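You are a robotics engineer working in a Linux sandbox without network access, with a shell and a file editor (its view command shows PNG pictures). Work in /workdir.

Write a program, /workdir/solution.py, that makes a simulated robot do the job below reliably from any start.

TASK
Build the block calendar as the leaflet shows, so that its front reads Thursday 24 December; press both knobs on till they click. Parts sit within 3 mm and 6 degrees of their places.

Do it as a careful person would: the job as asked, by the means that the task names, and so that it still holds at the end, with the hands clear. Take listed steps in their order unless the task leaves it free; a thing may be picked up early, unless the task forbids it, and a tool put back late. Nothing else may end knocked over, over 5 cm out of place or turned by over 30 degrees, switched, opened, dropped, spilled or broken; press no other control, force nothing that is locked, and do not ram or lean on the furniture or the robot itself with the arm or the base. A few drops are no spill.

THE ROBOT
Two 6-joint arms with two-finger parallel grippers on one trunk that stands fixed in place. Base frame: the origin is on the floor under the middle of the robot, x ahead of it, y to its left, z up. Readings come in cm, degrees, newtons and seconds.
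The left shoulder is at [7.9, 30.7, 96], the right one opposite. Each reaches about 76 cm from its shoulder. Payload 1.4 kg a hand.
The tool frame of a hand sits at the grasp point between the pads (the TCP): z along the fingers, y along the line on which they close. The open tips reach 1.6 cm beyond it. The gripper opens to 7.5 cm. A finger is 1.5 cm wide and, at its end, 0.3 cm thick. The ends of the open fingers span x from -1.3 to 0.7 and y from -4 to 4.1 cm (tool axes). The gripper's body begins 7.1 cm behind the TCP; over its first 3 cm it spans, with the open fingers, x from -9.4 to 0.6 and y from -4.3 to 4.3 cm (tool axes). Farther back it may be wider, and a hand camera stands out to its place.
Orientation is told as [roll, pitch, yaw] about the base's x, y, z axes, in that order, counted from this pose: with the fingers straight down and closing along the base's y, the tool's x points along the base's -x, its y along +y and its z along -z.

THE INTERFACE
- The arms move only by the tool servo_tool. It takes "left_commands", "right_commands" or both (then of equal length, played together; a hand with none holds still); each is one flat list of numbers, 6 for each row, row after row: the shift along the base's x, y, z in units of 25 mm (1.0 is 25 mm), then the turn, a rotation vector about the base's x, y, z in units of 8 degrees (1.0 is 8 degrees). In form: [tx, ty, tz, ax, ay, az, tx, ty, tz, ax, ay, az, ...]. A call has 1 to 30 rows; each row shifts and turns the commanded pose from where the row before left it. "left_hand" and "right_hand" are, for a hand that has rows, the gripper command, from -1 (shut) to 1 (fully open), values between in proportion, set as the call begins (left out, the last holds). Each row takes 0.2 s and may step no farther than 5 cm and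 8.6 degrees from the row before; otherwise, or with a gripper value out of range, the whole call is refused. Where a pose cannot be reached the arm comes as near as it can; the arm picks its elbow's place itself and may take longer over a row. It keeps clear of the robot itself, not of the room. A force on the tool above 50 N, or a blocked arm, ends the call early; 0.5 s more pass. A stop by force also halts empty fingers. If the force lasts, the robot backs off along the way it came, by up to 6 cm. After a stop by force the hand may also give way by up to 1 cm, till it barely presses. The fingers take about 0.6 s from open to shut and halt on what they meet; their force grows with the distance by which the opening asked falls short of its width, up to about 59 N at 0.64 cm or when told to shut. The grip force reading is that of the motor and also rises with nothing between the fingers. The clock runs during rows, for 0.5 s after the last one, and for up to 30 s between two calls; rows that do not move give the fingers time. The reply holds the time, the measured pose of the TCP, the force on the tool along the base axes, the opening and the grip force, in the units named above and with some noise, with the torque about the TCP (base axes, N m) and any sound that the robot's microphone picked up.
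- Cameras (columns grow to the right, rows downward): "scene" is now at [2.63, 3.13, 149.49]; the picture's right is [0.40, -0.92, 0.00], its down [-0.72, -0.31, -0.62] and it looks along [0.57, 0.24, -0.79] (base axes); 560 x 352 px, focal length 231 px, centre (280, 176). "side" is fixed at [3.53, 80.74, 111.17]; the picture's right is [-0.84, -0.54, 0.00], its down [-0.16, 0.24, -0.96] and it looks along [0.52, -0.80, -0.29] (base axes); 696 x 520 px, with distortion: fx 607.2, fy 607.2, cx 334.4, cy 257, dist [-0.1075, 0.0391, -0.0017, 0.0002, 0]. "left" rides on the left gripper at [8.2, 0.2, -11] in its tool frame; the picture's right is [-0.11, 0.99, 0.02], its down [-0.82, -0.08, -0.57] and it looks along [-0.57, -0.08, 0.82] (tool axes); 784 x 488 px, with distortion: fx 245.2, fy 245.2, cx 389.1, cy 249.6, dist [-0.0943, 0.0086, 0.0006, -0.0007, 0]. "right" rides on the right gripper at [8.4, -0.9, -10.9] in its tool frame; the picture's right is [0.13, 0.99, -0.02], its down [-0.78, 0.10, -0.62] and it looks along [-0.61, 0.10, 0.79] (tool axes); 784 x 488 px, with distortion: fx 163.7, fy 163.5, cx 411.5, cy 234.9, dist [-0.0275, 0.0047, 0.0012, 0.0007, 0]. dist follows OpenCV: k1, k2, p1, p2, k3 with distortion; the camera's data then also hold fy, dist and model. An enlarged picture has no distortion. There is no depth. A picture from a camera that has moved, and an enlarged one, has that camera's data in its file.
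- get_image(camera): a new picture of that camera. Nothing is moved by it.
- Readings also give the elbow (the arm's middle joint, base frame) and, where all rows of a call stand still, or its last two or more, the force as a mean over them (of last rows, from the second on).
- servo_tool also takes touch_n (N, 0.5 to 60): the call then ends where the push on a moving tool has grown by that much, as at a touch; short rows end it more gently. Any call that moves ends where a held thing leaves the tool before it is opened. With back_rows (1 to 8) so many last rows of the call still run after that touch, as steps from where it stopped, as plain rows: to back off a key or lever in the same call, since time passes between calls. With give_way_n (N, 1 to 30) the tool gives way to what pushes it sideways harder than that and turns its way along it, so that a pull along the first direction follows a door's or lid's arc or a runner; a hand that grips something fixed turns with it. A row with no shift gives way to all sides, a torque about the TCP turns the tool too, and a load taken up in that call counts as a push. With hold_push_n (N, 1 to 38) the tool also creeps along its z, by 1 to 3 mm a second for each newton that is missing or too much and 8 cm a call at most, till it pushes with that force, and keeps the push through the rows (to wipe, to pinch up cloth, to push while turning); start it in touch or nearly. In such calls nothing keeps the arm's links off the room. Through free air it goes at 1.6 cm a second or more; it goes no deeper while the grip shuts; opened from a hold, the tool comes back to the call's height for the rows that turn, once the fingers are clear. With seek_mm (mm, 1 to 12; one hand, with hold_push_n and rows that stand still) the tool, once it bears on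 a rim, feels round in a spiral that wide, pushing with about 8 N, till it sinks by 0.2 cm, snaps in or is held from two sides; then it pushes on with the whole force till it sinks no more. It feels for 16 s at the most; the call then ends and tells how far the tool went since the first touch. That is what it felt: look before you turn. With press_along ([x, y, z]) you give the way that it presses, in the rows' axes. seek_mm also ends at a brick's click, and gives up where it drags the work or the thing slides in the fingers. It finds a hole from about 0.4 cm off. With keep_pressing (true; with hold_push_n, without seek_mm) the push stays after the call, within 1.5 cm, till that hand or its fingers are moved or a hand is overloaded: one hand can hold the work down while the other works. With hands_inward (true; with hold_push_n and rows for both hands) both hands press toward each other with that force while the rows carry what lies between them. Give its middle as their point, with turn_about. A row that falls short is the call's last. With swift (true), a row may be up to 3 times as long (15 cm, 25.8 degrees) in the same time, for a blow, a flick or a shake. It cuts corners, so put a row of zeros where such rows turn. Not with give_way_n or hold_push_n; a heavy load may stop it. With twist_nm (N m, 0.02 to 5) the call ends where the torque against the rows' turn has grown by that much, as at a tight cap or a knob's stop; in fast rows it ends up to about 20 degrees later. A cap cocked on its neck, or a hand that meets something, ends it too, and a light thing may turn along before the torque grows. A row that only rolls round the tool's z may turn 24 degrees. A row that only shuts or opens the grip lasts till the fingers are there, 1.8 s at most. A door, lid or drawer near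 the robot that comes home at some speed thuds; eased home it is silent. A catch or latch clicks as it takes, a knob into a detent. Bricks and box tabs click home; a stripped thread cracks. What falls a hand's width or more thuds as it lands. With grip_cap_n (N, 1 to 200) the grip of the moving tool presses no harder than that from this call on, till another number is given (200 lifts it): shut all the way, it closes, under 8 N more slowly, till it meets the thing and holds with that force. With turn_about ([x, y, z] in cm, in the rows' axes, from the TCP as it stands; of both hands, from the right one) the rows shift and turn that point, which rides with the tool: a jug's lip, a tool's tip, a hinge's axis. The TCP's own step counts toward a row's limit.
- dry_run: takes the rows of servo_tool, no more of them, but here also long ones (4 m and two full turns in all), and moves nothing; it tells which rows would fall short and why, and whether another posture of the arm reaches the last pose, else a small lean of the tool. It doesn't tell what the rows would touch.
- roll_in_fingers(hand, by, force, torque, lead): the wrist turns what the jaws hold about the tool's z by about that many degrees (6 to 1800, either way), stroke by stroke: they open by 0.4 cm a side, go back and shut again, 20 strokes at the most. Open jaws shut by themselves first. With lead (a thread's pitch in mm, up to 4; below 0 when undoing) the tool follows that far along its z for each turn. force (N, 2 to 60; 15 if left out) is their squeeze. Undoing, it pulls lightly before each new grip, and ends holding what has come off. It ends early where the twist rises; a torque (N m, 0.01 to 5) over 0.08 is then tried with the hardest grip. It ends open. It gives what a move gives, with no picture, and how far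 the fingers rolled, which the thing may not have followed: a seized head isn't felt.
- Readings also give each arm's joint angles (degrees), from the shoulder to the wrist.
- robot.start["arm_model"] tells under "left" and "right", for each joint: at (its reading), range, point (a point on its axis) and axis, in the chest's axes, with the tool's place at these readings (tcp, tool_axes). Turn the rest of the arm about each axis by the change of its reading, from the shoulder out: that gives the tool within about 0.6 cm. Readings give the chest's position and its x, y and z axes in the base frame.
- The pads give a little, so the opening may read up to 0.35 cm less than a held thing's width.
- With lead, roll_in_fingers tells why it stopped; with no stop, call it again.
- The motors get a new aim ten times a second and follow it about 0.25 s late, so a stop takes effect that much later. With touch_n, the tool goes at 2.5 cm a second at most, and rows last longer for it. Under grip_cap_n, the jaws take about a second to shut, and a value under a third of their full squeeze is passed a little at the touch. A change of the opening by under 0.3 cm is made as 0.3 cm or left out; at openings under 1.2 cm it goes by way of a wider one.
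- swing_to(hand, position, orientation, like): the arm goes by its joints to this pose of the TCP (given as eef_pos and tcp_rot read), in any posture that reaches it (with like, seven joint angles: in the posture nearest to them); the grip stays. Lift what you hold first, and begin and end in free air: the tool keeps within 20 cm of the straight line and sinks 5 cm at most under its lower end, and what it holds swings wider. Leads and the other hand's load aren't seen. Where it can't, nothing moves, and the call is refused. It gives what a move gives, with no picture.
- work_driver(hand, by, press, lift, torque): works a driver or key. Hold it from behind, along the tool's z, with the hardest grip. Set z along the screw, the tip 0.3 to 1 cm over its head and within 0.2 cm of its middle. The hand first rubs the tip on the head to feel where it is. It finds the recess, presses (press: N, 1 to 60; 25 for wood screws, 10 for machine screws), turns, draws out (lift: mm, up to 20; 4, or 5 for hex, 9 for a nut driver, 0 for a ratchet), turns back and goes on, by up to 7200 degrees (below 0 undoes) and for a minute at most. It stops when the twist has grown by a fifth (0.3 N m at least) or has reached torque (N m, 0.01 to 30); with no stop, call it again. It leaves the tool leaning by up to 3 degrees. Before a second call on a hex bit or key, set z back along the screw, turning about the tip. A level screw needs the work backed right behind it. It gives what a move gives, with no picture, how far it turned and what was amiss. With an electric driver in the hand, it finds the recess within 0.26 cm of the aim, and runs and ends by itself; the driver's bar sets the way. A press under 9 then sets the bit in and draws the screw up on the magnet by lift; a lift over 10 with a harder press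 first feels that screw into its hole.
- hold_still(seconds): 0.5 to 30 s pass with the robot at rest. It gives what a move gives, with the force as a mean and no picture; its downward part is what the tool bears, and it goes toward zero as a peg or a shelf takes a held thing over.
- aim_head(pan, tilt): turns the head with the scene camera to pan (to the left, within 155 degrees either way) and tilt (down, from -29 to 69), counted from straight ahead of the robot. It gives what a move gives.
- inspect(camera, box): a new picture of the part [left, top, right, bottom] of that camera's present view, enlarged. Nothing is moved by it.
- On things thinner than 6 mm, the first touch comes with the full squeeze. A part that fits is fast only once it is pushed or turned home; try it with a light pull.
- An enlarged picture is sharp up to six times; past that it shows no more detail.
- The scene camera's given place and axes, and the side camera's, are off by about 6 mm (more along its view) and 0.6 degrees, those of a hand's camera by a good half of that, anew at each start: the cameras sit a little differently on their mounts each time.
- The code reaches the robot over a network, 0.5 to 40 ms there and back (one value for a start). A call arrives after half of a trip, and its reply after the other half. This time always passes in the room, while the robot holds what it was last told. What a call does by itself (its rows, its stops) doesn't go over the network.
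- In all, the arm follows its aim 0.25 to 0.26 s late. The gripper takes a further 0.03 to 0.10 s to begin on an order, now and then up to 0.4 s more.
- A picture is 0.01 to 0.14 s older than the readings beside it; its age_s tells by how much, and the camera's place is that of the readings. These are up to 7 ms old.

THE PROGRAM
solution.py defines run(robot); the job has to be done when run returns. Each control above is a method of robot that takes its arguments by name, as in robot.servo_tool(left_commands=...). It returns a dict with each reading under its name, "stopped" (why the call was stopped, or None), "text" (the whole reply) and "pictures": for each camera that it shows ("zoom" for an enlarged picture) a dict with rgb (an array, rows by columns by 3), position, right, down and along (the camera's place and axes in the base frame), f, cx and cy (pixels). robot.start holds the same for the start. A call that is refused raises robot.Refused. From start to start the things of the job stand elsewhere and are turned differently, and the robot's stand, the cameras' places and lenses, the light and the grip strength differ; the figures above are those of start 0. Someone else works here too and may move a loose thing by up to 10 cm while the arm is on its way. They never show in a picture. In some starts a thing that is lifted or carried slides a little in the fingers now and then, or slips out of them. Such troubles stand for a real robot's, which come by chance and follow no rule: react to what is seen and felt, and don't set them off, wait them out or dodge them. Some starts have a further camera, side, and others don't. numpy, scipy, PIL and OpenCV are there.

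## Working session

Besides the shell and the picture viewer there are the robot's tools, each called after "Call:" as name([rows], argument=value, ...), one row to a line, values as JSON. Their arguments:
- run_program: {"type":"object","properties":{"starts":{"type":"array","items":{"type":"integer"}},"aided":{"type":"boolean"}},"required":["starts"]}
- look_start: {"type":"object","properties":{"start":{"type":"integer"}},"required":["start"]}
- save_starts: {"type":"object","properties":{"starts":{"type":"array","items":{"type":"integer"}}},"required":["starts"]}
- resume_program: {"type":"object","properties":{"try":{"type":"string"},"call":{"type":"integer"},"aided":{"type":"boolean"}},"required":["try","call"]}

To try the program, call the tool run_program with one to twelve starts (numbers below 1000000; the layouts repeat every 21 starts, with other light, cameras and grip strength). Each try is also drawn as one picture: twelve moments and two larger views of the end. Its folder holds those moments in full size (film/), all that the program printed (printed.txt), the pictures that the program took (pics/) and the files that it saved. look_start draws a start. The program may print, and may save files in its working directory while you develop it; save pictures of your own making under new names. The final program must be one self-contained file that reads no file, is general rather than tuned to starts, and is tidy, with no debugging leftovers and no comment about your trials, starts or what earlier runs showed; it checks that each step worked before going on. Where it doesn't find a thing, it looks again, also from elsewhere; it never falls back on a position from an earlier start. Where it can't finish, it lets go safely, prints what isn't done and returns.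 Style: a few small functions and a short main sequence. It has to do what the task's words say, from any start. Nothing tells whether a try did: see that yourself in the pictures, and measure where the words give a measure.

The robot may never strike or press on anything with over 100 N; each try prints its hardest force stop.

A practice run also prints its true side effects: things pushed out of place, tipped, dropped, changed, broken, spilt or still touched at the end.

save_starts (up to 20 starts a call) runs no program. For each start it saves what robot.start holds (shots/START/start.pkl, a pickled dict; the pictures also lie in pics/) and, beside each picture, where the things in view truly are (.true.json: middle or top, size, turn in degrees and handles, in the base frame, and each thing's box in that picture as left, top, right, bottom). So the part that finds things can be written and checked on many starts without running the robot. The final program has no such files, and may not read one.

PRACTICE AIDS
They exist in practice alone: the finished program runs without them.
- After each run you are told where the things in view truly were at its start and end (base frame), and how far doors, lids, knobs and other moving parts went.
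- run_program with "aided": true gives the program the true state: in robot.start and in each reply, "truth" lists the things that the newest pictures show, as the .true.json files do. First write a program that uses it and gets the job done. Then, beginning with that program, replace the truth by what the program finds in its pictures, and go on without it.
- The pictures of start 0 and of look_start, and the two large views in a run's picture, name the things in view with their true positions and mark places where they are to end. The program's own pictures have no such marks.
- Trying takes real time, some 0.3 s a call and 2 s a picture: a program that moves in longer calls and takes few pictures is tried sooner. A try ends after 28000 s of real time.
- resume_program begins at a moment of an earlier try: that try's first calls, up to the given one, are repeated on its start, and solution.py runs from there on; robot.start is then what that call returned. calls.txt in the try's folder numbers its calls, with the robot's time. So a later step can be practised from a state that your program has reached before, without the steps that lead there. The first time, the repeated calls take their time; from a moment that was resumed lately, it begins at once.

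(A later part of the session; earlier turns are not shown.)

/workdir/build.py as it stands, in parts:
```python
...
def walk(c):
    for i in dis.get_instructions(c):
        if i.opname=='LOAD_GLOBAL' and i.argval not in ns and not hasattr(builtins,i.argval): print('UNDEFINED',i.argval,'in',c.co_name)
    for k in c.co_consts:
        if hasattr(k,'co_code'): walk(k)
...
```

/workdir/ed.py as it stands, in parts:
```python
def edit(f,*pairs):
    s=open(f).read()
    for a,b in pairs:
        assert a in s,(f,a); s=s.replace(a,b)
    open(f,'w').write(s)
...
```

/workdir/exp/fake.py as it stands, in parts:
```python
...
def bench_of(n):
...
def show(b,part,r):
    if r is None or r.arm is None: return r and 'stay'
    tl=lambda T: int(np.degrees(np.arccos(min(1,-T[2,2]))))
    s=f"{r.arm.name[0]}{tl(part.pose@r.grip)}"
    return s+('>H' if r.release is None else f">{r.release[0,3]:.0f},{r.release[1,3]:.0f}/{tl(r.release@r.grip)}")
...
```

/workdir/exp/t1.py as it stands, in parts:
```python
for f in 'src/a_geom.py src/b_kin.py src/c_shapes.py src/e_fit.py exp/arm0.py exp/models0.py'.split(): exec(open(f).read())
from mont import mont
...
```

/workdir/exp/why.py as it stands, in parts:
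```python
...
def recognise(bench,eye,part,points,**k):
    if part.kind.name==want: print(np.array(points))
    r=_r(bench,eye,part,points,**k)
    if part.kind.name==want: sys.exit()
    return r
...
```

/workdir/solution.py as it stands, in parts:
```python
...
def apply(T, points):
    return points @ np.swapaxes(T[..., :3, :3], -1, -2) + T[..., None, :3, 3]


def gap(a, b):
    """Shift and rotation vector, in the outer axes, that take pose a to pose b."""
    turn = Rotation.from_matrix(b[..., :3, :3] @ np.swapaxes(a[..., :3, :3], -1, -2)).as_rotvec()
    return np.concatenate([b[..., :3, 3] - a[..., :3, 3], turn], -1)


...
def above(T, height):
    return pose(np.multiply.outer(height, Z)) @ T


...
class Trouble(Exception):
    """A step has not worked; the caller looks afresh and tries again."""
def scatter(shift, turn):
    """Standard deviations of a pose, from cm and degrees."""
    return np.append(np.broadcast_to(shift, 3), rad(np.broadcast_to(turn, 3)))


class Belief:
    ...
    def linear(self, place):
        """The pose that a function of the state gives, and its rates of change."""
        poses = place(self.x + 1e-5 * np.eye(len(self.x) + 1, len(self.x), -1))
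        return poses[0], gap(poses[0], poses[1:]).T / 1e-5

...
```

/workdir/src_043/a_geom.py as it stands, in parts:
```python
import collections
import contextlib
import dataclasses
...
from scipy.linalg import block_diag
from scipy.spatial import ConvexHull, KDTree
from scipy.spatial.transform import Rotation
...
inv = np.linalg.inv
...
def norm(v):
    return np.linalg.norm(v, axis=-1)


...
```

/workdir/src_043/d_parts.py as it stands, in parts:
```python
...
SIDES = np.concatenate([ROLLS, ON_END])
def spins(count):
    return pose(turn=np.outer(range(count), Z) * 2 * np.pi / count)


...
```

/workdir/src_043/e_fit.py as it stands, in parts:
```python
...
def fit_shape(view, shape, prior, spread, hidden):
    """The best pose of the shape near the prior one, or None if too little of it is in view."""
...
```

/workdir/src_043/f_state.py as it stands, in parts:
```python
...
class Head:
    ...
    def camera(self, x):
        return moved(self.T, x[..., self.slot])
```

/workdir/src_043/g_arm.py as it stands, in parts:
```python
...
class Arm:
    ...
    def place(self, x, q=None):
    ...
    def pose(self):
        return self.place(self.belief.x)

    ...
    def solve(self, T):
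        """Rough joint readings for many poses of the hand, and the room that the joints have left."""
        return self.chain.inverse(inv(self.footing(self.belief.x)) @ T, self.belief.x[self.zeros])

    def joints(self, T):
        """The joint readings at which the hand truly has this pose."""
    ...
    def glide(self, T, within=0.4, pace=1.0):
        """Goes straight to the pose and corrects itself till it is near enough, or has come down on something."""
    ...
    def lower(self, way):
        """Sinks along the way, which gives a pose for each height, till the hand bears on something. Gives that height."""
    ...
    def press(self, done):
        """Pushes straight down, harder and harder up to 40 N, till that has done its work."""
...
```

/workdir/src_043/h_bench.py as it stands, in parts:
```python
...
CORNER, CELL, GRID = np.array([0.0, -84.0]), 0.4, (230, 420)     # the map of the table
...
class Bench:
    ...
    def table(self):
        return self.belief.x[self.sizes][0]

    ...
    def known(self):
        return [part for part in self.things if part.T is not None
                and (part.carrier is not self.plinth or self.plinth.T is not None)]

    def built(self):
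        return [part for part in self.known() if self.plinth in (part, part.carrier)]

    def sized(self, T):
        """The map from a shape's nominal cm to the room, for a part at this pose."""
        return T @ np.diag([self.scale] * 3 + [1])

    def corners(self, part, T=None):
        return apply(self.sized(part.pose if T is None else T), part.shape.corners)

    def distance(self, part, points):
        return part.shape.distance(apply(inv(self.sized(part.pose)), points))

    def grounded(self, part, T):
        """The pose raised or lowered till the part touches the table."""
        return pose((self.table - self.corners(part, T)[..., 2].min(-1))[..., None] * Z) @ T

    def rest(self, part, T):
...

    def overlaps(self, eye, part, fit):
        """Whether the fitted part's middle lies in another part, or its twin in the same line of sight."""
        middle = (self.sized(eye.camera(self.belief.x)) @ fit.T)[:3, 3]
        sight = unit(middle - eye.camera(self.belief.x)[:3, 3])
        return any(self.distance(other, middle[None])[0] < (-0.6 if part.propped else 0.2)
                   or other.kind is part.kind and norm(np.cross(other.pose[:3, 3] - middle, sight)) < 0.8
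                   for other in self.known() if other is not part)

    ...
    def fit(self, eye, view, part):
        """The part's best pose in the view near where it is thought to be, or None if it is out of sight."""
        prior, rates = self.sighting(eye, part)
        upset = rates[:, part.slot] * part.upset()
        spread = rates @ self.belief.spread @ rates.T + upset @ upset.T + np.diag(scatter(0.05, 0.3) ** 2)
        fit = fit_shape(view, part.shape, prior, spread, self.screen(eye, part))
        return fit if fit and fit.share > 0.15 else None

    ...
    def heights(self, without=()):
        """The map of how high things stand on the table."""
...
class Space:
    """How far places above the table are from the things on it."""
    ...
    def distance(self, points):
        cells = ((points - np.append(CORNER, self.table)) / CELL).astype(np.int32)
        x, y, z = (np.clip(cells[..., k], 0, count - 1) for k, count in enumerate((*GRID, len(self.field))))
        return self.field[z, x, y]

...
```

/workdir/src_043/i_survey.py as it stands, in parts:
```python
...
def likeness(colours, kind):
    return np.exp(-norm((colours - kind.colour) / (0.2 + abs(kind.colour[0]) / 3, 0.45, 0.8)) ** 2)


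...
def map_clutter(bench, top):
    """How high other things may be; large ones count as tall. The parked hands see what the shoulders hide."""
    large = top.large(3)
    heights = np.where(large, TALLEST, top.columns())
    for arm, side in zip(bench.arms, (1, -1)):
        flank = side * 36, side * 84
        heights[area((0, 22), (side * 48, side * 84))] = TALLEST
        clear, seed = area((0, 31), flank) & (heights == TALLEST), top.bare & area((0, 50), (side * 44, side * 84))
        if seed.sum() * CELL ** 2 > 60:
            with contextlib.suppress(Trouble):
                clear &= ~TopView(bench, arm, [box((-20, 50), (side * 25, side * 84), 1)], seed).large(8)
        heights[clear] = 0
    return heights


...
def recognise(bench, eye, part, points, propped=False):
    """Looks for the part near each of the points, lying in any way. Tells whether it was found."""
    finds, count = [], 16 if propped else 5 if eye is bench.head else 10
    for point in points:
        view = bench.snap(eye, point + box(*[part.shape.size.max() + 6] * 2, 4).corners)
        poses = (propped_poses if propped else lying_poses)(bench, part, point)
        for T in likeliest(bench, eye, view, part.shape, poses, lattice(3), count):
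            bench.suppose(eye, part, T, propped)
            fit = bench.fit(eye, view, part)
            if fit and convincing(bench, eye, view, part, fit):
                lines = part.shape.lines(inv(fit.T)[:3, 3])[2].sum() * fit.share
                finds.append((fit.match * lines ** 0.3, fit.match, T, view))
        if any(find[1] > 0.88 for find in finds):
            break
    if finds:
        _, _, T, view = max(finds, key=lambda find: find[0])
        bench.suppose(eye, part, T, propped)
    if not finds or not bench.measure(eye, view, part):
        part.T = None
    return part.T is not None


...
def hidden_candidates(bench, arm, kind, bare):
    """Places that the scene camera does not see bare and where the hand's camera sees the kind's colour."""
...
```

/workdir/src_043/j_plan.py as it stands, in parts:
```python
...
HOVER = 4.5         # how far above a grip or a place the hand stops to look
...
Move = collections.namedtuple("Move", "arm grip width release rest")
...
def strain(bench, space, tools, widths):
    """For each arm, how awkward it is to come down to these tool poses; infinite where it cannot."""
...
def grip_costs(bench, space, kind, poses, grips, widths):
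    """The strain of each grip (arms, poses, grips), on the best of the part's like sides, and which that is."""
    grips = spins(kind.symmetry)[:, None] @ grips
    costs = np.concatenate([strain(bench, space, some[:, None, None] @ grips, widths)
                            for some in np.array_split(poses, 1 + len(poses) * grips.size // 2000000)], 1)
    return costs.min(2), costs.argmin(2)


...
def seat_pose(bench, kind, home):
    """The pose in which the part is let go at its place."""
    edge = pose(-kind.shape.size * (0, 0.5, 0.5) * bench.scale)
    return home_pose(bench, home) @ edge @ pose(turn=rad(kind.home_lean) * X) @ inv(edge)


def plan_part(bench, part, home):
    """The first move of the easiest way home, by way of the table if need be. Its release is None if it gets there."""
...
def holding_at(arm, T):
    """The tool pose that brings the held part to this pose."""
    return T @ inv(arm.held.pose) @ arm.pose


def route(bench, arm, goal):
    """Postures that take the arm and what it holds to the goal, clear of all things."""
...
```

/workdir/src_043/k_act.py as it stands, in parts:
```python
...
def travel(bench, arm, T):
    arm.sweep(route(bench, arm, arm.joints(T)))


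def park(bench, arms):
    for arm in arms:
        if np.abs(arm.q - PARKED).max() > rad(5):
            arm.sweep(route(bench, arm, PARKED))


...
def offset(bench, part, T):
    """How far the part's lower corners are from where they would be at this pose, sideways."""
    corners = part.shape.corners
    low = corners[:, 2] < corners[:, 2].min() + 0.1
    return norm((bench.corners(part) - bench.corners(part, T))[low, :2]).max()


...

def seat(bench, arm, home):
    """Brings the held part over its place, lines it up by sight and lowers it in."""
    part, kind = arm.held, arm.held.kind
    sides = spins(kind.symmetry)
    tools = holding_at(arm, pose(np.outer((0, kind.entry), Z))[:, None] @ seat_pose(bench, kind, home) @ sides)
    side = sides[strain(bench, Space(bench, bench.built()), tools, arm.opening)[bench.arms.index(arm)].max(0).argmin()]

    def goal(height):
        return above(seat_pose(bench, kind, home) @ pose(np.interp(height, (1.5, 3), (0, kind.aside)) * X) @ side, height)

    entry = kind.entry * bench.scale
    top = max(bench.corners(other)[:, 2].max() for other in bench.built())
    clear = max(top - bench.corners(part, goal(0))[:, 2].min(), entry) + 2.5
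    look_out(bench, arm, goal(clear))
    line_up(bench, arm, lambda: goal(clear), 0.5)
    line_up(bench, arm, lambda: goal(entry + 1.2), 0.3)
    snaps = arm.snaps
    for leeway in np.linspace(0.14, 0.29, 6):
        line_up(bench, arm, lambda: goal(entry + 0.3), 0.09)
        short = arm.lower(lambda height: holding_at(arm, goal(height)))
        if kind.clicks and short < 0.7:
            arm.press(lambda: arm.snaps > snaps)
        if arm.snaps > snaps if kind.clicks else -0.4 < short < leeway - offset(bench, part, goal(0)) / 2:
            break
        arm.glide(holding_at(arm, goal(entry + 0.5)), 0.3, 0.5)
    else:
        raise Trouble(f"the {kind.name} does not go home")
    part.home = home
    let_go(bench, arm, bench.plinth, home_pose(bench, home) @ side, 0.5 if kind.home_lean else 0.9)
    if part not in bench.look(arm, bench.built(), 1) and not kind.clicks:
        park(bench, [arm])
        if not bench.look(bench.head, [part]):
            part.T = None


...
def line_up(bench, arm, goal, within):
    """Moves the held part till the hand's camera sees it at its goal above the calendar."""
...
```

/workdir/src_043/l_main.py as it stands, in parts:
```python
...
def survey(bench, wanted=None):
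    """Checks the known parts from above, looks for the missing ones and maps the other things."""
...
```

```bash
cd /workdir && cat src/l_main.py; cat build.py; cat exp/why.py; cat exp/replay.py; cat exp/dev.py
```

```text
# ---------------------------------------------------------------- the job

def survey(bench, wanted=None):
    """Checks the known parts from above, looks for the missing ones and maps the other things."""
    park(bench, bench.arms)
    if bench.built() and not bench.look(bench.head, bench.built()):
        bench.plinth.T = None
    for part in bench.known():
        if part not in bench.built() and not bench.look(bench.head, [part]):
            part.T = None
    top = overview(bench)
    missing = sorted((part for part in bench.things if part.T is None), key=lambda part: -part.shape.size.prod())
    for part in missing:
        recognise(bench, bench.head, part, top.candidates(part.kind))
    if wanted and wanted.T is None:
        recognise(bench, bench.head, wanted, top.perches(wanted), propped=True)
    if any(part.T is not None for part in missing):
        top = overview(bench)
    bench.clutter = map_clutter(bench, top)
    bench.bare = top.top & (bench.clutter == 0)
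    return top


def peer(bench, point):
    """Brings a hand's camera over the point. Gives that arm."""
    tools = tools_at(point, 7)
    a, tool = least(strain(bench, Space(bench), tools, 6.0), "no hand can look there")
    bench.arms[a].grip(7.5)
    approach(bench, bench.arms[a], tools[tool])
    return bench.arms[a]


def locate(bench, part):
    """Surveys the table. A knob's ends are told apart from close by, and a missing part is sought from the hands."""
    bare = survey(bench, part).bare
    if part.T is not None and part.kind.symmetry > 2 and part.carrier is None:
        look_closely(bench, peer(bench, part.pose[:3, 3]), part, part.pose[:3, 3])
    lookouts = [above(other.pose, 8)[:3, 3] + 8 * X for other in bench.built()[:1]]
    lookouts += [np.array([x, y, bench.table + 8]) for x, y in ((28, 18), (28, -18), (46, 32), (46, -32))]
    for point in lookouts:
        if part.T is None:
            with contextlib.suppress(Trouble):
                arm = peer(bench, point)
                recognise(bench, arm, part, hidden_candidates(bench, arm, part.kind, bare))
    if part.T is None or bench.plinth.T is None:
        raise Trouble(f"the {(part if part.T is None else bench.plinth).kind.name} is nowhere to be seen")


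def handle(bench, part):
    """Takes the part one move further."""
    taken = [other.home for other in bench.built() if other is not part]
    home = next((home for home in part.kind.homes if home not in taken), None)
    move = plan_part(bench, part, home) if home else plan_plinth(bench)
    if move is None:
        drag(bench, part)
    elif move.arm:
        pick(bench, part, move)
        if move.release is None:
            seat(bench, move.arm, home)
        else:
            put_down(bench, move.arm, move.release, move.rest)


def free_hands(bench):
    """Lifts the hands clear and puts down what they still hold."""
    for arm in bench.arms:
        arm.note(bench.robot.hold_still(seconds=1))
        if arm.held:
            arm.grip(0)
        if arm.held and arm.opening < EMPTY:
            arm.held.T = arm.held.carrier = arm.held = None
        if arm.pose[2, 3] < bench.table + 14:
            with contextlib.suppress(Trouble):
                arm.glide(above(arm.pose, HOVER), 2)
        if arm.held:
            rest = plan_setting_aside(bench, arm)
            put_down(bench, arm, rest, rest)


def install(bench, part):
    """Finds the part and moves it on till it is in its place. One that sits askew is set in afresh."""
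    degrees = min(3 + bench.setbacks, 6)
    for moves in range(8):
        if not moves or part.T is None:
            locate(bench, part)
        if not in_place(bench, part, degrees):
            handle(bench, part)
        bench.remember()
        if part.T is not None if part is bench.plinth else in_place(bench, part, degrees):
            return
    raise Trouble(f"the {part.kind.name} does not get to its place")


def clear_view(bench):
    """Draws the arms up and swings them aside."""
    for arm in bench.arms:
        arm.sweep([np.append(arm.q[0], PARKED[1:]), PARKED])


def persist(bench, step, *arguments):
    """Takes the step, and takes it afresh with empty hands whenever it fails. Tells whether it has worked."""
    for bench.setbacks in range(8):
        try:
            free_hands(bench)
            step(bench, *arguments)
            return True
        except (Trouble, bench.robot.Refused) as trouble:
            print(f"Setback: {trouble}")
            bench.doubt()
    return False


def run(robot):
    bench = Bench(robot)
    persist(bench, clear_view)
    for part in bench.parts:
        if not persist(bench, install, part):
            break
    persist(bench, survey)
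    undone = [part.kind.name for part in bench.parts[1:] if not in_place(bench, part, 6)]
    print(f"Not done: {', '.join(undone)}." if undone else "The calendar reads Thursday 24 December.")
import sys,glob
files=sorted(glob.glob('src/*.py'))+['exp/'+a+'.py' for a in sys.argv[1:]]
open('solution.py','w').write('\n\n\n'.join(open(f).read().strip('\n') for f in files)+'\n')
compile(open('solution.py').read(),'solution.py','exec')
import dis,builtins
code=compile(open('solution.py').read(),'solution.py','exec'); ns={}; exec(code,ns)
def walk(c):
    for i in dis.get_instructions(c):
        if i.opname=='LOAD_GLOBAL' and i.argval not in ns and not hasattr(builtins,i.argval): print('UNDEFINED',i.argval,'in',c.co_name)
    for k in c.co_consts:
        if hasattr(k,'co_code'): walk(k)
walk(code)
exec(open('/workdir/exp/replay.py').read())
want=sys.argv[2]
_c=convincing
def convincing(bench,eye,view,part,fit):
    r=_c(bench,eye,view,part,fit)
    if part.kind.name==want and fit.match>.5:
        h=bench.screen(eye,part); c=colour_seen(view,part.shape,fit.T,h)
        print('  ',r,part.pose[:3,3],f'm{fit.match:.2f} sh{fit.share:.2f}',c,likeness(c,part.kind).round(2),part.shape.lettering and read_print(view,part.shape.lettering,fit.T,h).max())
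    return r
_r=recognise
def recognise(bench,eye,part,points,**k):
    if part.kind.name==want: print(np.array(points))
    r=_r(bench,eye,part,points,**k)
    if part.kind.name==want: sys.exit()
    return r
first_survey(sys.argv[1])
"""Replays the first survey of a run: b,top=first_survey('runs/029_start2')"""
exec(open('/workdir/exp/fake.py').read())
import os
def picture(p):
    d=json.load(open(p[:-3]+'json')); d['rgb']=cv2.imread(p)[...,::-1].copy(); return d
class Replay(Fake):
    def __init__(s,d):
        n=int(d.split('start')[1]); Fake.__init__(s,n%21%20); key=lambda p:int(os.path.basename(p).split('_')[0])
        s.zooms=sorted(glob.glob(d+'/pics/*_zoom.png'),key=key); s.scene=sorted(glob.glob(d+'/pics/*_scene.png'),key=key)[-1]; s.i=0
    def get_image(s,camera): return {'pictures':{'scene':picture(s.scene)}}
    def inspect(s,camera,box): s.i+=1; return {'pictures':{'zoom':picture(s.zooms[s.i-1])}}
def first_survey(d):
    b=Bench(Replay(d))
    for a in b.arms: a.q=PARKED.copy()
    return b,survey(b)
def draw(b,top=None):
    h=b.heights(); im=np.full(GRID+(3,),128.)
    if top is not None: im=np.clip(170*np.exp(top.colours@inv(OPPONENTS))[...,::-1],0,255)
    im[~b.bare]*=.8; im[h>0]=.6*im[h>0]+.4*np.array((0,255,255)); im[h>10]=.6*im[h>10]+.4*np.array((0,0,255))
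    return cv2.resize(np.uint8(im)[::-1,::-1],None,fx=1.8,fy=1.8,interpolation=cv2.INTER_NEAREST)
if __name__=='__main__' and sys.argv[0].endswith('replay.py'):
    ims=[draw(*first_survey(d)) for d in sys.argv[1:]]
    if len(ims)%2: ims.append(0*ims[0])
    cv2.imwrite('tmp/a.png',np.vstack([np.hstack(ims[i:i+2]) for i in range(0,len(ims),2)]))
def load(path):
    Bench.look_at_fingers=lambda s,a:None
    n=int(path.split('start')[1].split('/')[0]); b=Bench(Fake(n%21 if n%21<20 else 0)); s=pickle.load(open(path,'rb')); who=[None,*b.arms,b.plinth]
    b.belief.x,b.belief.spread,b.clutter,b.bare,b.head.T=s['x'],s['P'],s['clutter'].astype(float),s['bare'],s['head']
    for p,(T,c,h) in zip(b.things,s['parts']): p.T,p.carrier,p.home=T,who[c],h
    for a,q,w in zip(b.arms,s['q'],s['w']): a.q,a.opening=q,w
    return b
# ---- development hooks
import time, pickle, traceback
np.seterr(invalid='ignore'); np.set_printoptions(precision=2, suppress=True, linewidth=200)
DBG = dict(n=0, img=None, t0=time.time())
def _flush():
    if DBG['img'] is not None: cv2.imwrite(f"v{DBG['n']:04d}.jpg", DBG['img'], [cv2.IMWRITE_JPEG_QUALITY, 88]); DBG['img'] = None
_snap = Bench.snap
def snap(self, eye, *a, **k):
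    _flush(); v = _snap(self, eye, *a, **k); DBG['n'] = self.robot.calls
    DBG['img'] = (255*(v.rgb[..., ::-1]/255)**.75).astype(np.uint8); return v
Bench.snap = snap
_fit = fit_shape
def fit_shape(view, shape, prior, spread, hidden):
    f = _fit(view, shape, prior, spread, hidden); DBG['fit'] = f, prior, hidden; return f
def _dots(view, shape, T, hidden, col):
    o = Outline(view, shape, T, hidden)
    for u in view.pixels(apply(T, o.points)): cv2.circle(DBG['img'], tuple(int(round(a*8)) for a in u), 5, col, -1, cv2.LINE_AA, 3)
_measure = Bench.measure
def measure(self, eye, view, part):
    prior, rates = self.sighting(eye, part); P = self.belief.spread.copy()
    r = _measure(self, eye, view, part); f, prior, hidden = DBG['fit']
    if f is not None:
        b = Belief(); b.spread = P; chi = b.weigh(rates, *weigh_fit(f, prior, view, part.shape))[2]; g = gap(prior, f.T)
        if DBG['img'] is not None:
            _dots(view, part.shape, f.T, hidden, (0, 255, 0) if r else (0, 0, 255))
            if not r: _dots(view, part.shape, prior, hidden, (255, 0, 0))
        print(f"      v{DBG['n']} {eye.name[0]} {part.kind.name:11s} {r} m{f.match:.2f} sh{f.share:.2f} chi{chi:.0f}", g[:3], np.degrees(g[3:]).round(1))
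    return r
Bench.measure = measure
class Counted:
    def __init__(self, robot): self.r = robot; self.calls = 0; self.start = robot.start; self.Refused = robot.Refused
    def __getattr__(self, name):
        def call(**k):
            self.calls += 1; r = getattr(self.r, name)(**k)
            if r.get('stopped') or 'heard' in r['text']: print('  !!', self.calls, name, r.get('stopped'), [l for l in r['text'].split('\n') if not l.startswith(('left', 'right', 'chest', 'head', 'time'))])
            return r
        return call
def _wrap(name):
    f = globals().get(name)
    if f is None: return
    def g(bench, *a, **k):
        t = time.time(); tag = [x.kind.name if isinstance(x, Part) else x.name for x in a if isinstance(x, (Part, Arm, Kind))]
        if not name.startswith('plan'): print(f"> {name} {tag} call {bench.robot.calls} t={t-DBG['t0']:.0f}")
        r = f(bench, *a, **k)
        if name.startswith('plan'):
            part = a[0] if a else bench.plinth
            if r is None or r.arm is None: print(f"> {name} {tag} -> {r and 'stay'}")
            else: print(f"> {name} {tag} {time.time()-t:.1f}s at", part.pose[:3, 3], 'up', part.pose[2, :3], r.arm.name, 'q', np.degrees(r.arm.chain.inverse(part.pose @ r.grip)[0]).round(), 'tilt', np.degrees(np.arccos(-(part.pose @ r.grip)[2, 2])).round(),
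                        *(('home',) if r.release is None else ('to', r.release[:2, 3], 'up', r.release[2, :3], 'yaw', np.degrees(np.arctan2(r.rest[1, 0], r.rest[0, 0])).round(), 'tilt', np.degrees(np.arccos(-(r.release @ r.grip)[2, 2])).round())))
        return r
    globals()[name] = g
for _n in 'plan_part plan_plinth pick put_down seat survey drag peer free_hands'.split(): _wrap(_n)
_in_place = in_place
def in_place(bench, part, d):
    r = _in_place(bench, part, d)
    if part in bench.built() and part.home:
        miss = gap(nearest_side(part, home_pose(bench, part.home), part.pose), part.pose); R = bench.plinth.pose[:3, :3]
        print('   in place?', r, part.kind.name, miss[:3] @ R, np.degrees(miss[3:] @ R).round(1))
    return r
_offset = offset
def offset(bench, part, T):
    r = _offset(bench, part, T); print('    offset', round(r, 2), gap(part.pose, T)[:3]); return r
_recognise = recognise
def recognise(bench, eye, part, points, *a, **k):
    r = _recognise(bench, eye, part, points, *a, **k)
    print('    recognise', eye.name[0], part.kind.name, len(points), *k, *((part.pose[:3, 3], 'up', part.pose[2, :3]) if r else ('NOT FOUND',))); return r
_lower = Arm.lower
def lower(self, T):
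    c = self.robot.calls; h = _lower(self, T); print(f'   lower {h:.2f} in {self.robot.calls-c} calls', gap(T(0), self.pose)[:2]); return h
Arm.lower = lower
_run = run
def run(robot):
    import sys
    out = sys.stdout; sys.stdout = open('log.txt', 'w', buffering=1)
    try: _run(Counted(robot))
    except Exception: traceback.print_exc(file=sys.stdout); print('CRASH')
    _flush(); print(f"real time {time.time()-DBG['t0']:.0f}"); sys.stdout = out
    print(' | '.join(f'{n}x {l}' for l, n in collections.Counter(l.strip().replace('Setback: ', '')[:70] for l in open('log.txt') if not l.startswith(('>', '  '))).items())[-600:])
_send = Arm.send
def send(self, aims, **o):
    try: _send(self, aims, **o)
    finally:
        with open('moves.txt', 'a') as f: print(self.robot.calls, self.name[0], len(aims), 'p', self.pose[:3, 3], 'F', self.force.round(1), 'lead', np.degrees(aims[-1]-self.q).round(1), 'w', self.opening, file=f)
Arm.send = send
_let_go = let_go
def let_go(bench, arm, *a):
    print('   in hand', (inv(arm.pose) @ arm.held.pose)[:3, 3], 'low', round(bench.corners(arm.held)[:, 2].min()-bench.table, 2)); _let_go(bench, arm, *a)
_plan_drag = plan_drag
def plan_drag(bench, part):
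    r = _plan_drag(bench, part); print('   drag', part.pose[:2, 3], r[0].name, 'by', r[2][:2, 3], 'tool z', r[1][:3, 2], 'y', r[1][:3, 1]); return r
def state(b):
    who=[None,*b.arms,b.plinth]
    return dict(x=b.belief.x,P=b.belief.spread,parts=[(p.T,who.index(p.carrier),p.home) for p in b.things],clutter=np.uint8(b.clutter),bare=b.bare,head=b.head.T,q=[a.q for a in b.arms],w=[a.opening for a in b.arms])
_doubt=Bench.doubt
def doubt(self): pickle.dump(state(self),open(f'state{self.robot.calls}.pkl','wb')); _doubt(self)
Bench.doubt=doubt
```

```bash
cd /workdir && cat > /tmp/e1.py <<'EOF'
from ed import *
edit('src/i_survey.py',
("""    return np.exp(-norm((colours - kind.colour) / (0.2 + abs(kind.colour[0]) / 3, 0.45, 0.8)) ** 2)
""",
"""    \"\"\"How well colours suit the kind (0 to 1). A strong colour strays further than a pale one.\"\"\"
    strength = abs(kind.colour[0])
    return np.exp(-norm((colours - kind.colour) / (0.2 + strength / 3, 0.45 + strength ** 2 / 4, 0.8)) ** 2)
"""),
('''    """How high other things may be; large ones count as tall. The parked hands see what the shoulders hide."""''',
 '''    """Maps how high other things may be; large ones count as tall. The parked hands see what the shoulders hide."""'''),
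("""        heights[clear] = 0
    return heights
""","""        heights[clear] = 0
    bench.clutter, bench.bare = heights, top.top & (heights == 0)
"""),
("""finds.append((fit.match * lines ** 0.3, fit.match, T, view))""",
 """finds.append((fit.match * lines ** 0.3, fit.match, bench.fitted(eye, fit), view))"""),
)
edit('src/h_bench.py',
('''    def overlaps(self, eye, part, fit):
''','''    def fitted(self, eye, fit):
        """The pose in the room that a fit stands for."""
        return self.sized(eye.camera(self.belief.x)) @ fit.T @ inv(self.sized(np.eye(4)))

    def overlaps(self, eye, part, fit):
'''),
("""        middle = (self.sized(eye.camera(self.belief.x)) @ fit.T)[:3, 3]
""","""        middle = self.fitted(eye, fit)[:3, 3]
"""))
edit('src/l_main.py',
("""    bench.clutter = map_clutter(bench, top)
    bench.bare = top.top & (bench.clutter == 0)
""","""    map_clutter(bench, top)
"""),
("""    bare = survey(bench, part).bare
""","""    top = survey(bench, part)
"""),
("""                recognise(bench, arm, part, hidden_candidates(bench, arm, part.kind, bare))
""","""                if recognise(bench, arm, part, hidden_candidates(bench, arm, part.kind, top.bare)):
                    park(bench, [arm])
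                    map_clutter(bench, top)
"""),
("except (Trouble, bench.robot.Refused) as trouble:","except (Trouble, bench.robot.Refused, np.linalg.LinAlgError, QhullError) as trouble:"))
edit('src/a_geom.py',
("import collections\n",'''"""Builds the block calendar, in the leaflet's order, so that its front reads Thursday 24 December.

The parts are found by fitting their edges and their print to enlarged pictures. One filter holds their poses along
with the errors of the arms and the cameras, so that each picture corrects both. A part that lies the wrong way up is
turned by way of the table. It is then lined up over its place by the hand's camera, lowered till it bears (a knob is
pressed till it clicks) and looked at again. After a setback the hands are freed and the table is surveyed afresh.
"""

import collections
'''),
("from scipy.spatial import ConvexHull, KDTree","from scipy.spatial import ConvexHull, KDTree, QhullError"))
EOF
python3 - <<'EOF'
import sys; sys.path.insert(0,'/workdir')
exec(open('/tmp/e1.py').read())
EOF
python3 build.py && cat exp/fake.py && sed -i 's/if part.kind.name==want: sys.exit()/if part.kind.name==want: print(r, r and part.pose[:3,3]); sys.exit()/' exp/why.py && python3 exp/why.py runs/043_start59 "plinth"; python3 exp/why.py runs/043_start57 "red cube"; grep -rn "map_clutter" exp/*.py | head
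```

```text
"""Offline bench from the true places: python3 -i exp/fake.py ; b=bench_of(7)"""
import glob,json,pickle,time,sys
exec('\n\n'.join(open(f).read() for f in sorted(glob.glob('/workdir/src/*.py'))))
np.set_printoptions(precision=2, suppress=True, linewidth=200)
NAMES={'plinth':'calendar plinth','post':'side post','red cube':'red number cube','green cube':'green number cube','weekday bar':'weekday bar','rail':'top rail','knob':'red knob','month bar':'month bar','post holder':'post holder'}
class Fake:
    def __init__(s,n): s.start=pickle.load(open(f'/workdir/shots/{n}/start.pkl','rb'))
    def aim_head(s,**k): pass
    def hold_still(s,**k): pass
    def get_image(s,camera): return s.start
def things_of(n):
    things=list(pickle.load(open(f'/workdir/data/s{n%21}.pkl','rb'))['truth'])
    for f in glob.glob(f'/workdir/shots/{n%21}/pics/*.true.json'):
        for t in json.load(open(f))['things']:
            if not any(t['name']==o['name'] and (norm(np.subtract(t['centre'],o['centre']))<2 or t['name'] not in('side post','red knob')) for o in things): things.append(t)
    return things
def bench_of(n):
    b=Bench(Fake(n)); things=things_of(n)
    pl=[t for t in things if t['name']=='calendar plinth'][0]
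    b.belief.x[b.sizes]=pl['foot_top_z'][0],pl['size'][0]/14.04
    left=list(things)
    for part in b.things:
        for t in left:
            if t['name']==NAMES[part.kind.name]:
                left.remove(t); T=pose(t['centre'],rad(t['yaw'])*Z)
                if t['tilt']>45: T=T@ON_END[1] if 'knob' in t['name'] else T@FACE_UP
                part.T=b.grounded(part,T); break
    b.bare[50:]=True
    for t in left:
        if 'centre' not in t or 'size' not in t: continue
        sz=t['size'] if t['name']!='post holder' else [11,5.5,5]
        b.clutter=np.maximum(b.clutter,footprint(apply(pose(t['centre'],rad(t['yaw'])*Z),box(*sz).corners))*(t['foot_top_z'][1]-t['foot_top_z'][0]))
    for a in b.arms: a.q=PARKED.copy()
    b.left=left
    return b
def show(b,part,r):
    if r is None or r.arm is None: return r and 'stay'
    tl=lambda T: int(np.degrees(np.arccos(min(1,-T[2,2]))))
    s=f"{r.arm.name[0]}{tl(part.pose@r.grip)}"
    return s+('>H' if r.release is None else f">{r.release[0,3]:.0f},{r.release[1,3]:.0f}/{tl(r.release@r.grip)}")
def survey_bench(n):
    b=bench_of(n); d=b.data=pickle.load(open(f'/workdir/data/s{n}.pkl','rb')); b.head.T=camera_pose(d['full']); b.head.lens=d['full']
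    b.views=[View(p) for p in [d['full']]+d['tiles']]; return b
[[ 37.59   6.09  75.3 ]
 [ 61.56 -22.21  75.3 ]
 [ 50.95 -46.19  75.3 ]
 [ 41.91  25.35  75.3 ]
 [ 76.89 -10.02  75.3 ]
 [ 31.69  52.08  75.3 ]]
   True [37.59  5.84 75.27] m0.90 sh1.00 [ 0.33 -0.14 -0.89] 0.95 None
   True [37.09  5.84 75.27] m0.90 sh1.00 [ 0.33 -0.14 -0.89] 0.95 None
   False [38.59  4.09 75.27] m0.70 sh1.00 [ 0.3  -0.14 -0.9 ] 0.98 None
   False [37.59  5.34 75.27] m0.70 sh1.00 [ 0.3  -0.14 -0.9 ] 0.98 None
   True [38.34  5.09 75.27] m0.90 sh1.00 [ 0.33 -0.14 -0.89] 0.95 None
True [37.55  6.42 75.51]
[[ 50.8  -18.85  76.34]
 [ 39.92  23.13  76.34]
 [ 34.09   3.3   76.34]
 [ 38.75  39.84  76.34]
 [ 41.86  53.06  76.34]
 [ 48.86 -34.79  76.34]]
   True [35.34  3.3  76.36] m0.95 sh1.00 [ 1.31  0.8  -1.35] 0.22 1.9116227644928347
   True [35.34  3.3  76.36] m0.95 sh1.00 [ 1.31  0.8  -1.35] 0.21 1.9129823467098257
   False [34.09  3.3  76.36] m0.60 sh1.00 [ 1.34  0.81 -1.37] 0.19 0.4414519202255892
   True [34.09  3.05 76.36] m0.95 sh1.00 [ 1.32  0.8  -1.35] 0.21 1.9145688054122485
True [35.23  3.25 76.37]
exp/m2.py:9:    map_clutter(b,bare,top); grey=np.median(col[::2,::2][bare],0); print(round(1000*float(np.median(ed[150:330,270:570])),1),end=' ')
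```

```bash
cd /workdir && python3 - <<'EOF'
import ast,re,collections
src=open('solution.py').read(); t=ast.parse(src)
names=collections.Counter(re.findall(r'[A-Za-z_]\w*',src))
for n in ast.walk(t):
    if isinstance(n,(ast.FunctionDef,ast.ClassDef)):
        if names[n.name]<2: print('unused',n.name)
        if isinstance(n,ast.FunctionDef) and n.end_lineno-n.lineno>24: print('long',n.name,n.end_lineno-n.lineno+1)
    if isinstance(n,ast.Name) and isinstance(n.ctx,ast.Store) and names[n.id]<2: print('unused var',n.id)
print(max(map(len,src.split('\n'))), sum(len(l)>120 for l in src.split('\n')), len(src.split('\n')))
EOF
python3 -m pyflakes solution.py 2>&1 | head
```

```text
long kit 32
long plan_part 30
long seat 33
unused run
131 15 1937
python3.13: No module named pyflakes
```

```bash
cd /workdir && diff -rq src src_043; awk 'length>120{print FILENAME":"FNR": "$0}' src/*.py; head -8 solution.py
```

```text
Files src/a_geom.py and src_043/a_geom.py differ
Files src/h_bench.py and src_043/h_bench.py differ
Files src/i_survey.py and src_043/i_survey.py differ
Files src/l_main.py and src_043/l_main.py differ
src/d_parts.py:106:     turns = np.array([T for T in (spins(4)[:, None] @ SIDES).reshape(-1, 4, 4) if np.allclose(abs(T[:3, :3]) @ size, size)])
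src/e_fit.py:125:                 step = np.linalg.solve(information + stiffness, rates.T @ (weights * offsets) + stiffness @ gap(T, prior))
src/g_arm.py:150:         """Sinks along the way, which gives a pose for each height, till the hand bears on something. Gives that height."""
src/h_bench.py:65:         now, rates = self.belief.linear(lambda x: pose(-(x[..., self.sizes] @ (1, height))[..., None] * Z) @ part.place(x))
src/h_bench.py:113:         pixels = cv2.projectPoints(rays, np.zeros(3), np.zeros(3), matrix, np.array(lens.get("dist", [0] * 5), float))[0]
src/h_bench.py:190:         fit = fit_shape(view, tips, prior, np.diag(scatter(0.5, 0.35) ** 2), lambda p: apply(inv(prior), p)[:, 2] < -0.6)
src/h_bench.py:234:         flat = np.array([cv2.distanceTransform(np.uint8(heights <= level * CELL), cv2.DIST_L2, 5) for level in range(100)])
src/i_survey.py:26:         warp = cv2.getPerspectiveTransform(np.float32(pixels), np.float32(2 * (points[:, 1::-1] - CORNER[::-1]) / CELL - 0.5))
src/i_survey.py:131:     near = [bench.distance(other, ray) < np.median(part.shape.size) / 2 + 0.3 for other in bench.known() if other is not part]
src/j_plan.py:99:     taking, sides = grip_costs(bench, Space(bench, bench.built()) if part.carrier else space, kind, part.pose[None], grips, widths)
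src/j_plan.py:124:     return Move(bench.arms[a], side @ grips[g], widths[g], releases[spot, lean] @ inv(side), releases[spot, 0] @ inv(side))
src/j_plan.py:220:     stops = np.concatenate([np.broadcast_to(arm.q, (len(vias), 1, 6)), vias, np.broadcast_to(goal, (len(vias), 1, 6))], 1)
src/j_plan.py:221:     q = np.concatenate([np.linspace(stops[:, k], stops[:, k + 1], count, axis=1) for k, count in enumerate((12, 36, 12))], 1)
src/k_act.py:144:         return above(seat_pose(bench, kind, home) @ pose(np.interp(height, (1.5, 3), (0, kind.aside)) * X) @ side, height)
src/k_act.py:175:     travel(bench, arm, tools[(strain(bench, Space(bench), tools, arm.opening)[bench.arms.index(arm)] - abs(steps)).argmin()])
"""Builds the block calendar, in the leaflet's order, so that its front reads Thursday 24 December.

The parts are found by fitting their edges and their print to enlarged pictures. One filter holds their poses along
with the errors of the arms and the cameras, so that each picture corrects both. A part that lies the wrong way up is
turned by way of the table. It is then lined up over its place by the hand's camera, lowered till it bears (a knob is
pressed till it clicks) and looked at again. After a setback the hands are freed and the table is surveyed afresh.
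"""
```

```bash
cd /workdir && cat > /tmp/e2.py <<'EOF'
from ed import *
edit('src/d_parts.py',
("""    turns = np.array([T for T in (spins(4)[:, None] @ SIDES).reshape(-1, 4, 4) if np.allclose(abs(T[:3, :3]) @ size, size)])
""","""    turns = (spins(4)[:, None] @ SIDES).reshape(-1, 4, 4)
    turns = np.array([T for T in turns if np.allclose(abs(T[:3, :3]) @ size, size)])
"""))
edit('src/e_fit.py',
("""                step = np.linalg.solve(information + stiffness, rates.T @ (weights * offsets) + stiffness @ gap(T, prior))
""","""                pull = rates.T @ (weights * offsets) + stiffness @ gap(T, prior)
                step = np.linalg.solve(information + stiffness, pull)
"""))
edit('src/g_arm.py',
('"""Sinks along the way, which gives a pose for each height, till the hand bears on something. Gives that height."""',
 '"""Sinks along the way (a pose for each height) till the hand bears on something. Gives that height."""'))
edit('src/h_bench.py',
("""        now, rates = self.belief.linear(lambda x: pose(-(x[..., self.sizes] @ (1, height))[..., None] * Z) @ part.place(x))
""","""        now, rates = self.belief.linear(lambda x: above(part.place(x), -x[..., self.sizes] @ (1, height)))
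"""),
("""        return pose((self.table - self.corners(part, T)[..., 2].min(-1))[..., None] * Z) @ T
""","""        return above(T, self.table - self.corners(part, T)[..., 2].min(-1))
"""),
("""        pixels = cv2.projectPoints(rays, np.zeros(3), np.zeros(3), matrix, np.array(lens.get("dist", [0] * 5), float))[0]
""","""        pixels = cv2.projectPoints(rays, np.zeros(3), np.zeros(3), matrix, np.float64(lens.get("dist", [0] * 5)))[0]
"""),
("""        fit = fit_shape(view, tips, prior, np.diag(scatter(0.5, 0.35) ** 2), lambda p: apply(inv(prior), p)[:, 2] < -0.6)
""","""        spread = np.diag(scatter(0.5, 0.35) ** 2)
        fit = fit_shape(view, tips, prior, spread, lambda points: apply(inv(prior), points)[:, 2] < -0.6)
"""),
("""        flat = np.array([cv2.distanceTransform(np.uint8(heights <= level * CELL), cv2.DIST_L2, 5) for level in range(100)])
""","""        flat = [cv2.distanceTransform(np.uint8(heights <= level * CELL), cv2.DIST_L2, 5) for level in range(100)]
"""))
edit('src/i_survey.py',
("""        warp = cv2.getPerspectiveTransform(np.float32(pixels), np.float32(2 * (points[:, 1::-1] - CORNER[::-1]) / CELL - 0.5))
""","""        mapped = 2 * (points[:, 1::-1] - CORNER[::-1]) / CELL - 0.5
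        warp = cv2.getPerspectiveTransform(np.float32(pixels), np.float32(mapped))
"""),
("""    near = [bench.distance(other, ray) < np.median(part.shape.size) / 2 + 0.3 for other in bench.known() if other is not part]
""","""    reach = np.median(part.shape.size) / 2 + 0.3
    near = [bench.distance(other, ray) < reach for other in bench.known() if other is not part]
"""))
edit('src/j_plan.py',
("""    taking, sides = grip_costs(bench, Space(bench, bench.built()) if part.carrier else space, kind, part.pose[None], grips, widths)
""","""    around = Space(bench, bench.built()) if part.carrier else space
    taking, sides = grip_costs(bench, around, kind, part.pose[None], grips, widths)
"""),
("""    return Move(bench.arms[a], side @ grips[g], widths[g], releases[spot, lean] @ inv(side), releases[spot, 0] @ inv(side))
""","""    return Move(bench.arms[a], side @ grips[g], widths[g], *(releases[spot, [lean, 0]] @ inv(side)))
"""),
("""    stops = np.concatenate([np.broadcast_to(arm.q, (len(vias), 1, 6)), vias, np.broadcast_to(goal, (len(vias), 1, 6))], 1)
    q = np.concatenate([np.linspace(stops[:, k], stops[:, k + 1], count, axis=1) for k, count in enumerate((12, 36, 12))], 1)
""","""    stops = np.insert(vias, [0, 2], ends, axis=1)
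    q = np.hstack([np.linspace(stops[:, k], stops[:, k + 1], count, axis=1) for k, count in enumerate((12, 36, 12))])
"""))
edit('src/k_act.py',
('''def seat(bench, arm, home):
    """Brings the held part over its place, lines it up by sight and lowers it in."""
    part, kind = arm.held, arm.held.kind
    sides = spins(kind.symmetry)
    tools = holding_at(arm, pose(np.outer((0, kind.entry), Z))[:, None] @ seat_pose(bench, kind, home) @ sides)
    side = sides[strain(bench, Space(bench, bench.built()), tools, arm.opening)[bench.arms.index(arm)].max(0).argmin()]

    def goal(height):
        return above(seat_pose(bench, kind, home) @ pose(np.interp(height, (1.5, 3), (0, kind.aside)) * X) @ side, height)
''','''def easiest_side(bench, arm, home):
    """Of the held part's like sides, the one with which the arm brings it home most easily."""
    kind, space = arm.held.kind, Space(bench, bench.built())
    sides = spins(kind.symmetry)
    tools = holding_at(arm, pose(np.outer((0, kind.entry), Z))[:, None] @ seat_pose(bench, kind, home) @ sides)
    return sides[strain(bench, space, tools, arm.opening)[bench.arms.index(arm)].max(0).argmin()]


def seat(bench, arm, home):
    """Brings the held part over its place, lines it up by sight, sets it in and sees how it sits."""
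    part, kind, side = arm.held, arm.held.kind, easiest_side(bench, arm, home)

    def goal(height):
        aside = pose(np.interp(height, (1.5, 3), (0, kind.aside)) * X)
        return above(seat_pose(bench, kind, home) @ aside @ side, height)
'''),
('''    snaps = arm.snaps
    for leeway in np.linspace(0.14, 0.29, 6):
        line_up(bench, arm, lambda: goal(entry + 0.3), 0.09)
        short = arm.lower(lambda height: holding_at(arm, goal(height)))
        if kind.clicks and short < 0.7:
            arm.press(lambda: arm.snaps > snaps)
        if arm.snaps > snaps if kind.clicks else -0.4 < short < leeway - offset(bench, part, goal(0)) / 2:
            break
        arm.glide(holding_at(arm, goal(entry + 0.5)), 0.3, 0.5)
    else:
        raise Trouble(f"the {kind.name} does not go home")
''','''    set_in(bench, arm, goal, entry)
'''),
('''def in_place(bench''','''def set_in(bench, arm, goal, entry):
    """Lowers the held part till it bears at its full depth, or presses it till it clicks. It is lifted and lined up
    anew if it catches."""
    part, kind, snaps = arm.held, arm.held.kind, arm.snaps
    for leeway in np.linspace(0.14, 0.29, 6):
        line_up(bench, arm, lambda: goal(entry + 0.3), 0.09)
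        short = arm.lower(lambda height: holding_at(arm, goal(height)))
        if kind.clicks and short < 0.7:
            arm.press(lambda: arm.snaps > snaps)
        if arm.snaps > snaps if kind.clicks else -0.4 < short < leeway - offset(bench, part, goal(0)) / 2:
            return
        arm.glide(holding_at(arm, goal(entry + 0.5)), 0.3, 0.5)
    raise Trouble(f"the {kind.name} does not go home")


def in_place(bench'''),
("""    travel(bench, arm, tools[(strain(bench, Space(bench), tools, arm.opening)[bench.arms.index(arm)] - abs(steps)).argmin()])
""","""    costs = strain(bench, Space(bench), tools, arm.opening)[bench.arms.index(arm)]
    travel(bench, arm, tools[(costs - abs(steps)).argmin()])
"""))
EOF
python3 - <<'EOF'
import sys; sys.path.insert(0,'/workdir')
exec(open('/tmp/e2.py').read())
import numpy as np
v=np.random.rand(140,2,6); e=np.random.rand(2,6)
a=np.insert(v,[0,2],e,axis=1); b=np.concatenate([np.broadcast_to(e[0],(140,1,6)),v,np.broadcast_to(e[1],(140,1,6))],1); print(np.allclose(a,b))
EOF
python3 build.py; awk 'length>120' solution.py; python3 exp/why.py runs/043_start59 "plinth" | tail -1
cat > /tmp/t.py <<'EOF'
exec(open('/workdir/exp/fake.py').read())
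b=bench_of(7)
for p in b.parts[3:6]:
    m=plan_part(b,p,p.kind.homes[0]); print(p.kind.name,show(b,p,m))
    if m: print(route(b,m.arm,m.arm.joints(above(p.pose@m.grip,HOVER))).shape)
EOF
python3 /tmp/t.py
```

```text
True
True [37.55  6.42 75.51]Traceback (most recent call last):
  File "/tmp/t.py", line 2, in <module>
    b=bench_of(7)
  File "<string>", line 18, in bench_of
  File "<string>", line 920, in __init__
  File "<string>", line 1083, in look_at_fingers
  File "<string>", line 1013, in snap
AttributeError: 'Fake' object has no attribute 'inspect'
```

```bash
cd /workdir && sed -i '1a Bench.look_at_fingers=lambda s,a:None' /tmp/t.py && python3 /tmp/t.py && cp -r src src_044 && cp solution.py solution_044.py && grep -n "open(\|imwrite\|DBG\|print(" solution.py
```

```text
red cube None
green cube None
weekday bar l0>H
(3, 6)
598:def read_print(view, lettering, T, hidden):
1049:            scores = read_print(view, part.shape.lettering, fit.T, self.screen(eye, part))
1089:                    heights = np.maximum(heights, footprint(corners) * (corners[:, 2].max() - self.table))
1090:        chest = footprint(box((0, 15.8), 92, 0.1).corners)
1103:def footprint(points):
1152:    return footprint(box(x, y, 1).corners) > 0
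1193:        self.top = ndimage.binary_erosion(footprint(place_of(np.argwhere(self.bare))), iterations=2)
1201:                hidden |= footprint(self.eye + rays * (self.bench.table - self.eye[2]) / rays[:, 2:])
1326:            and (not lettering or read_print(view, lettering, fit.T, hidden).max() > LEGIBLE))
1941:            print(f"Setback: {trouble}")
1954:    print(f"Not done: {', '.join(undone)}." if undone else "The calendar reads Thursday 24 December.")
```

```bash
cd /workdir && python3 build.py && cmp solution.py solution_044.py && echo same
```

```text
same
```

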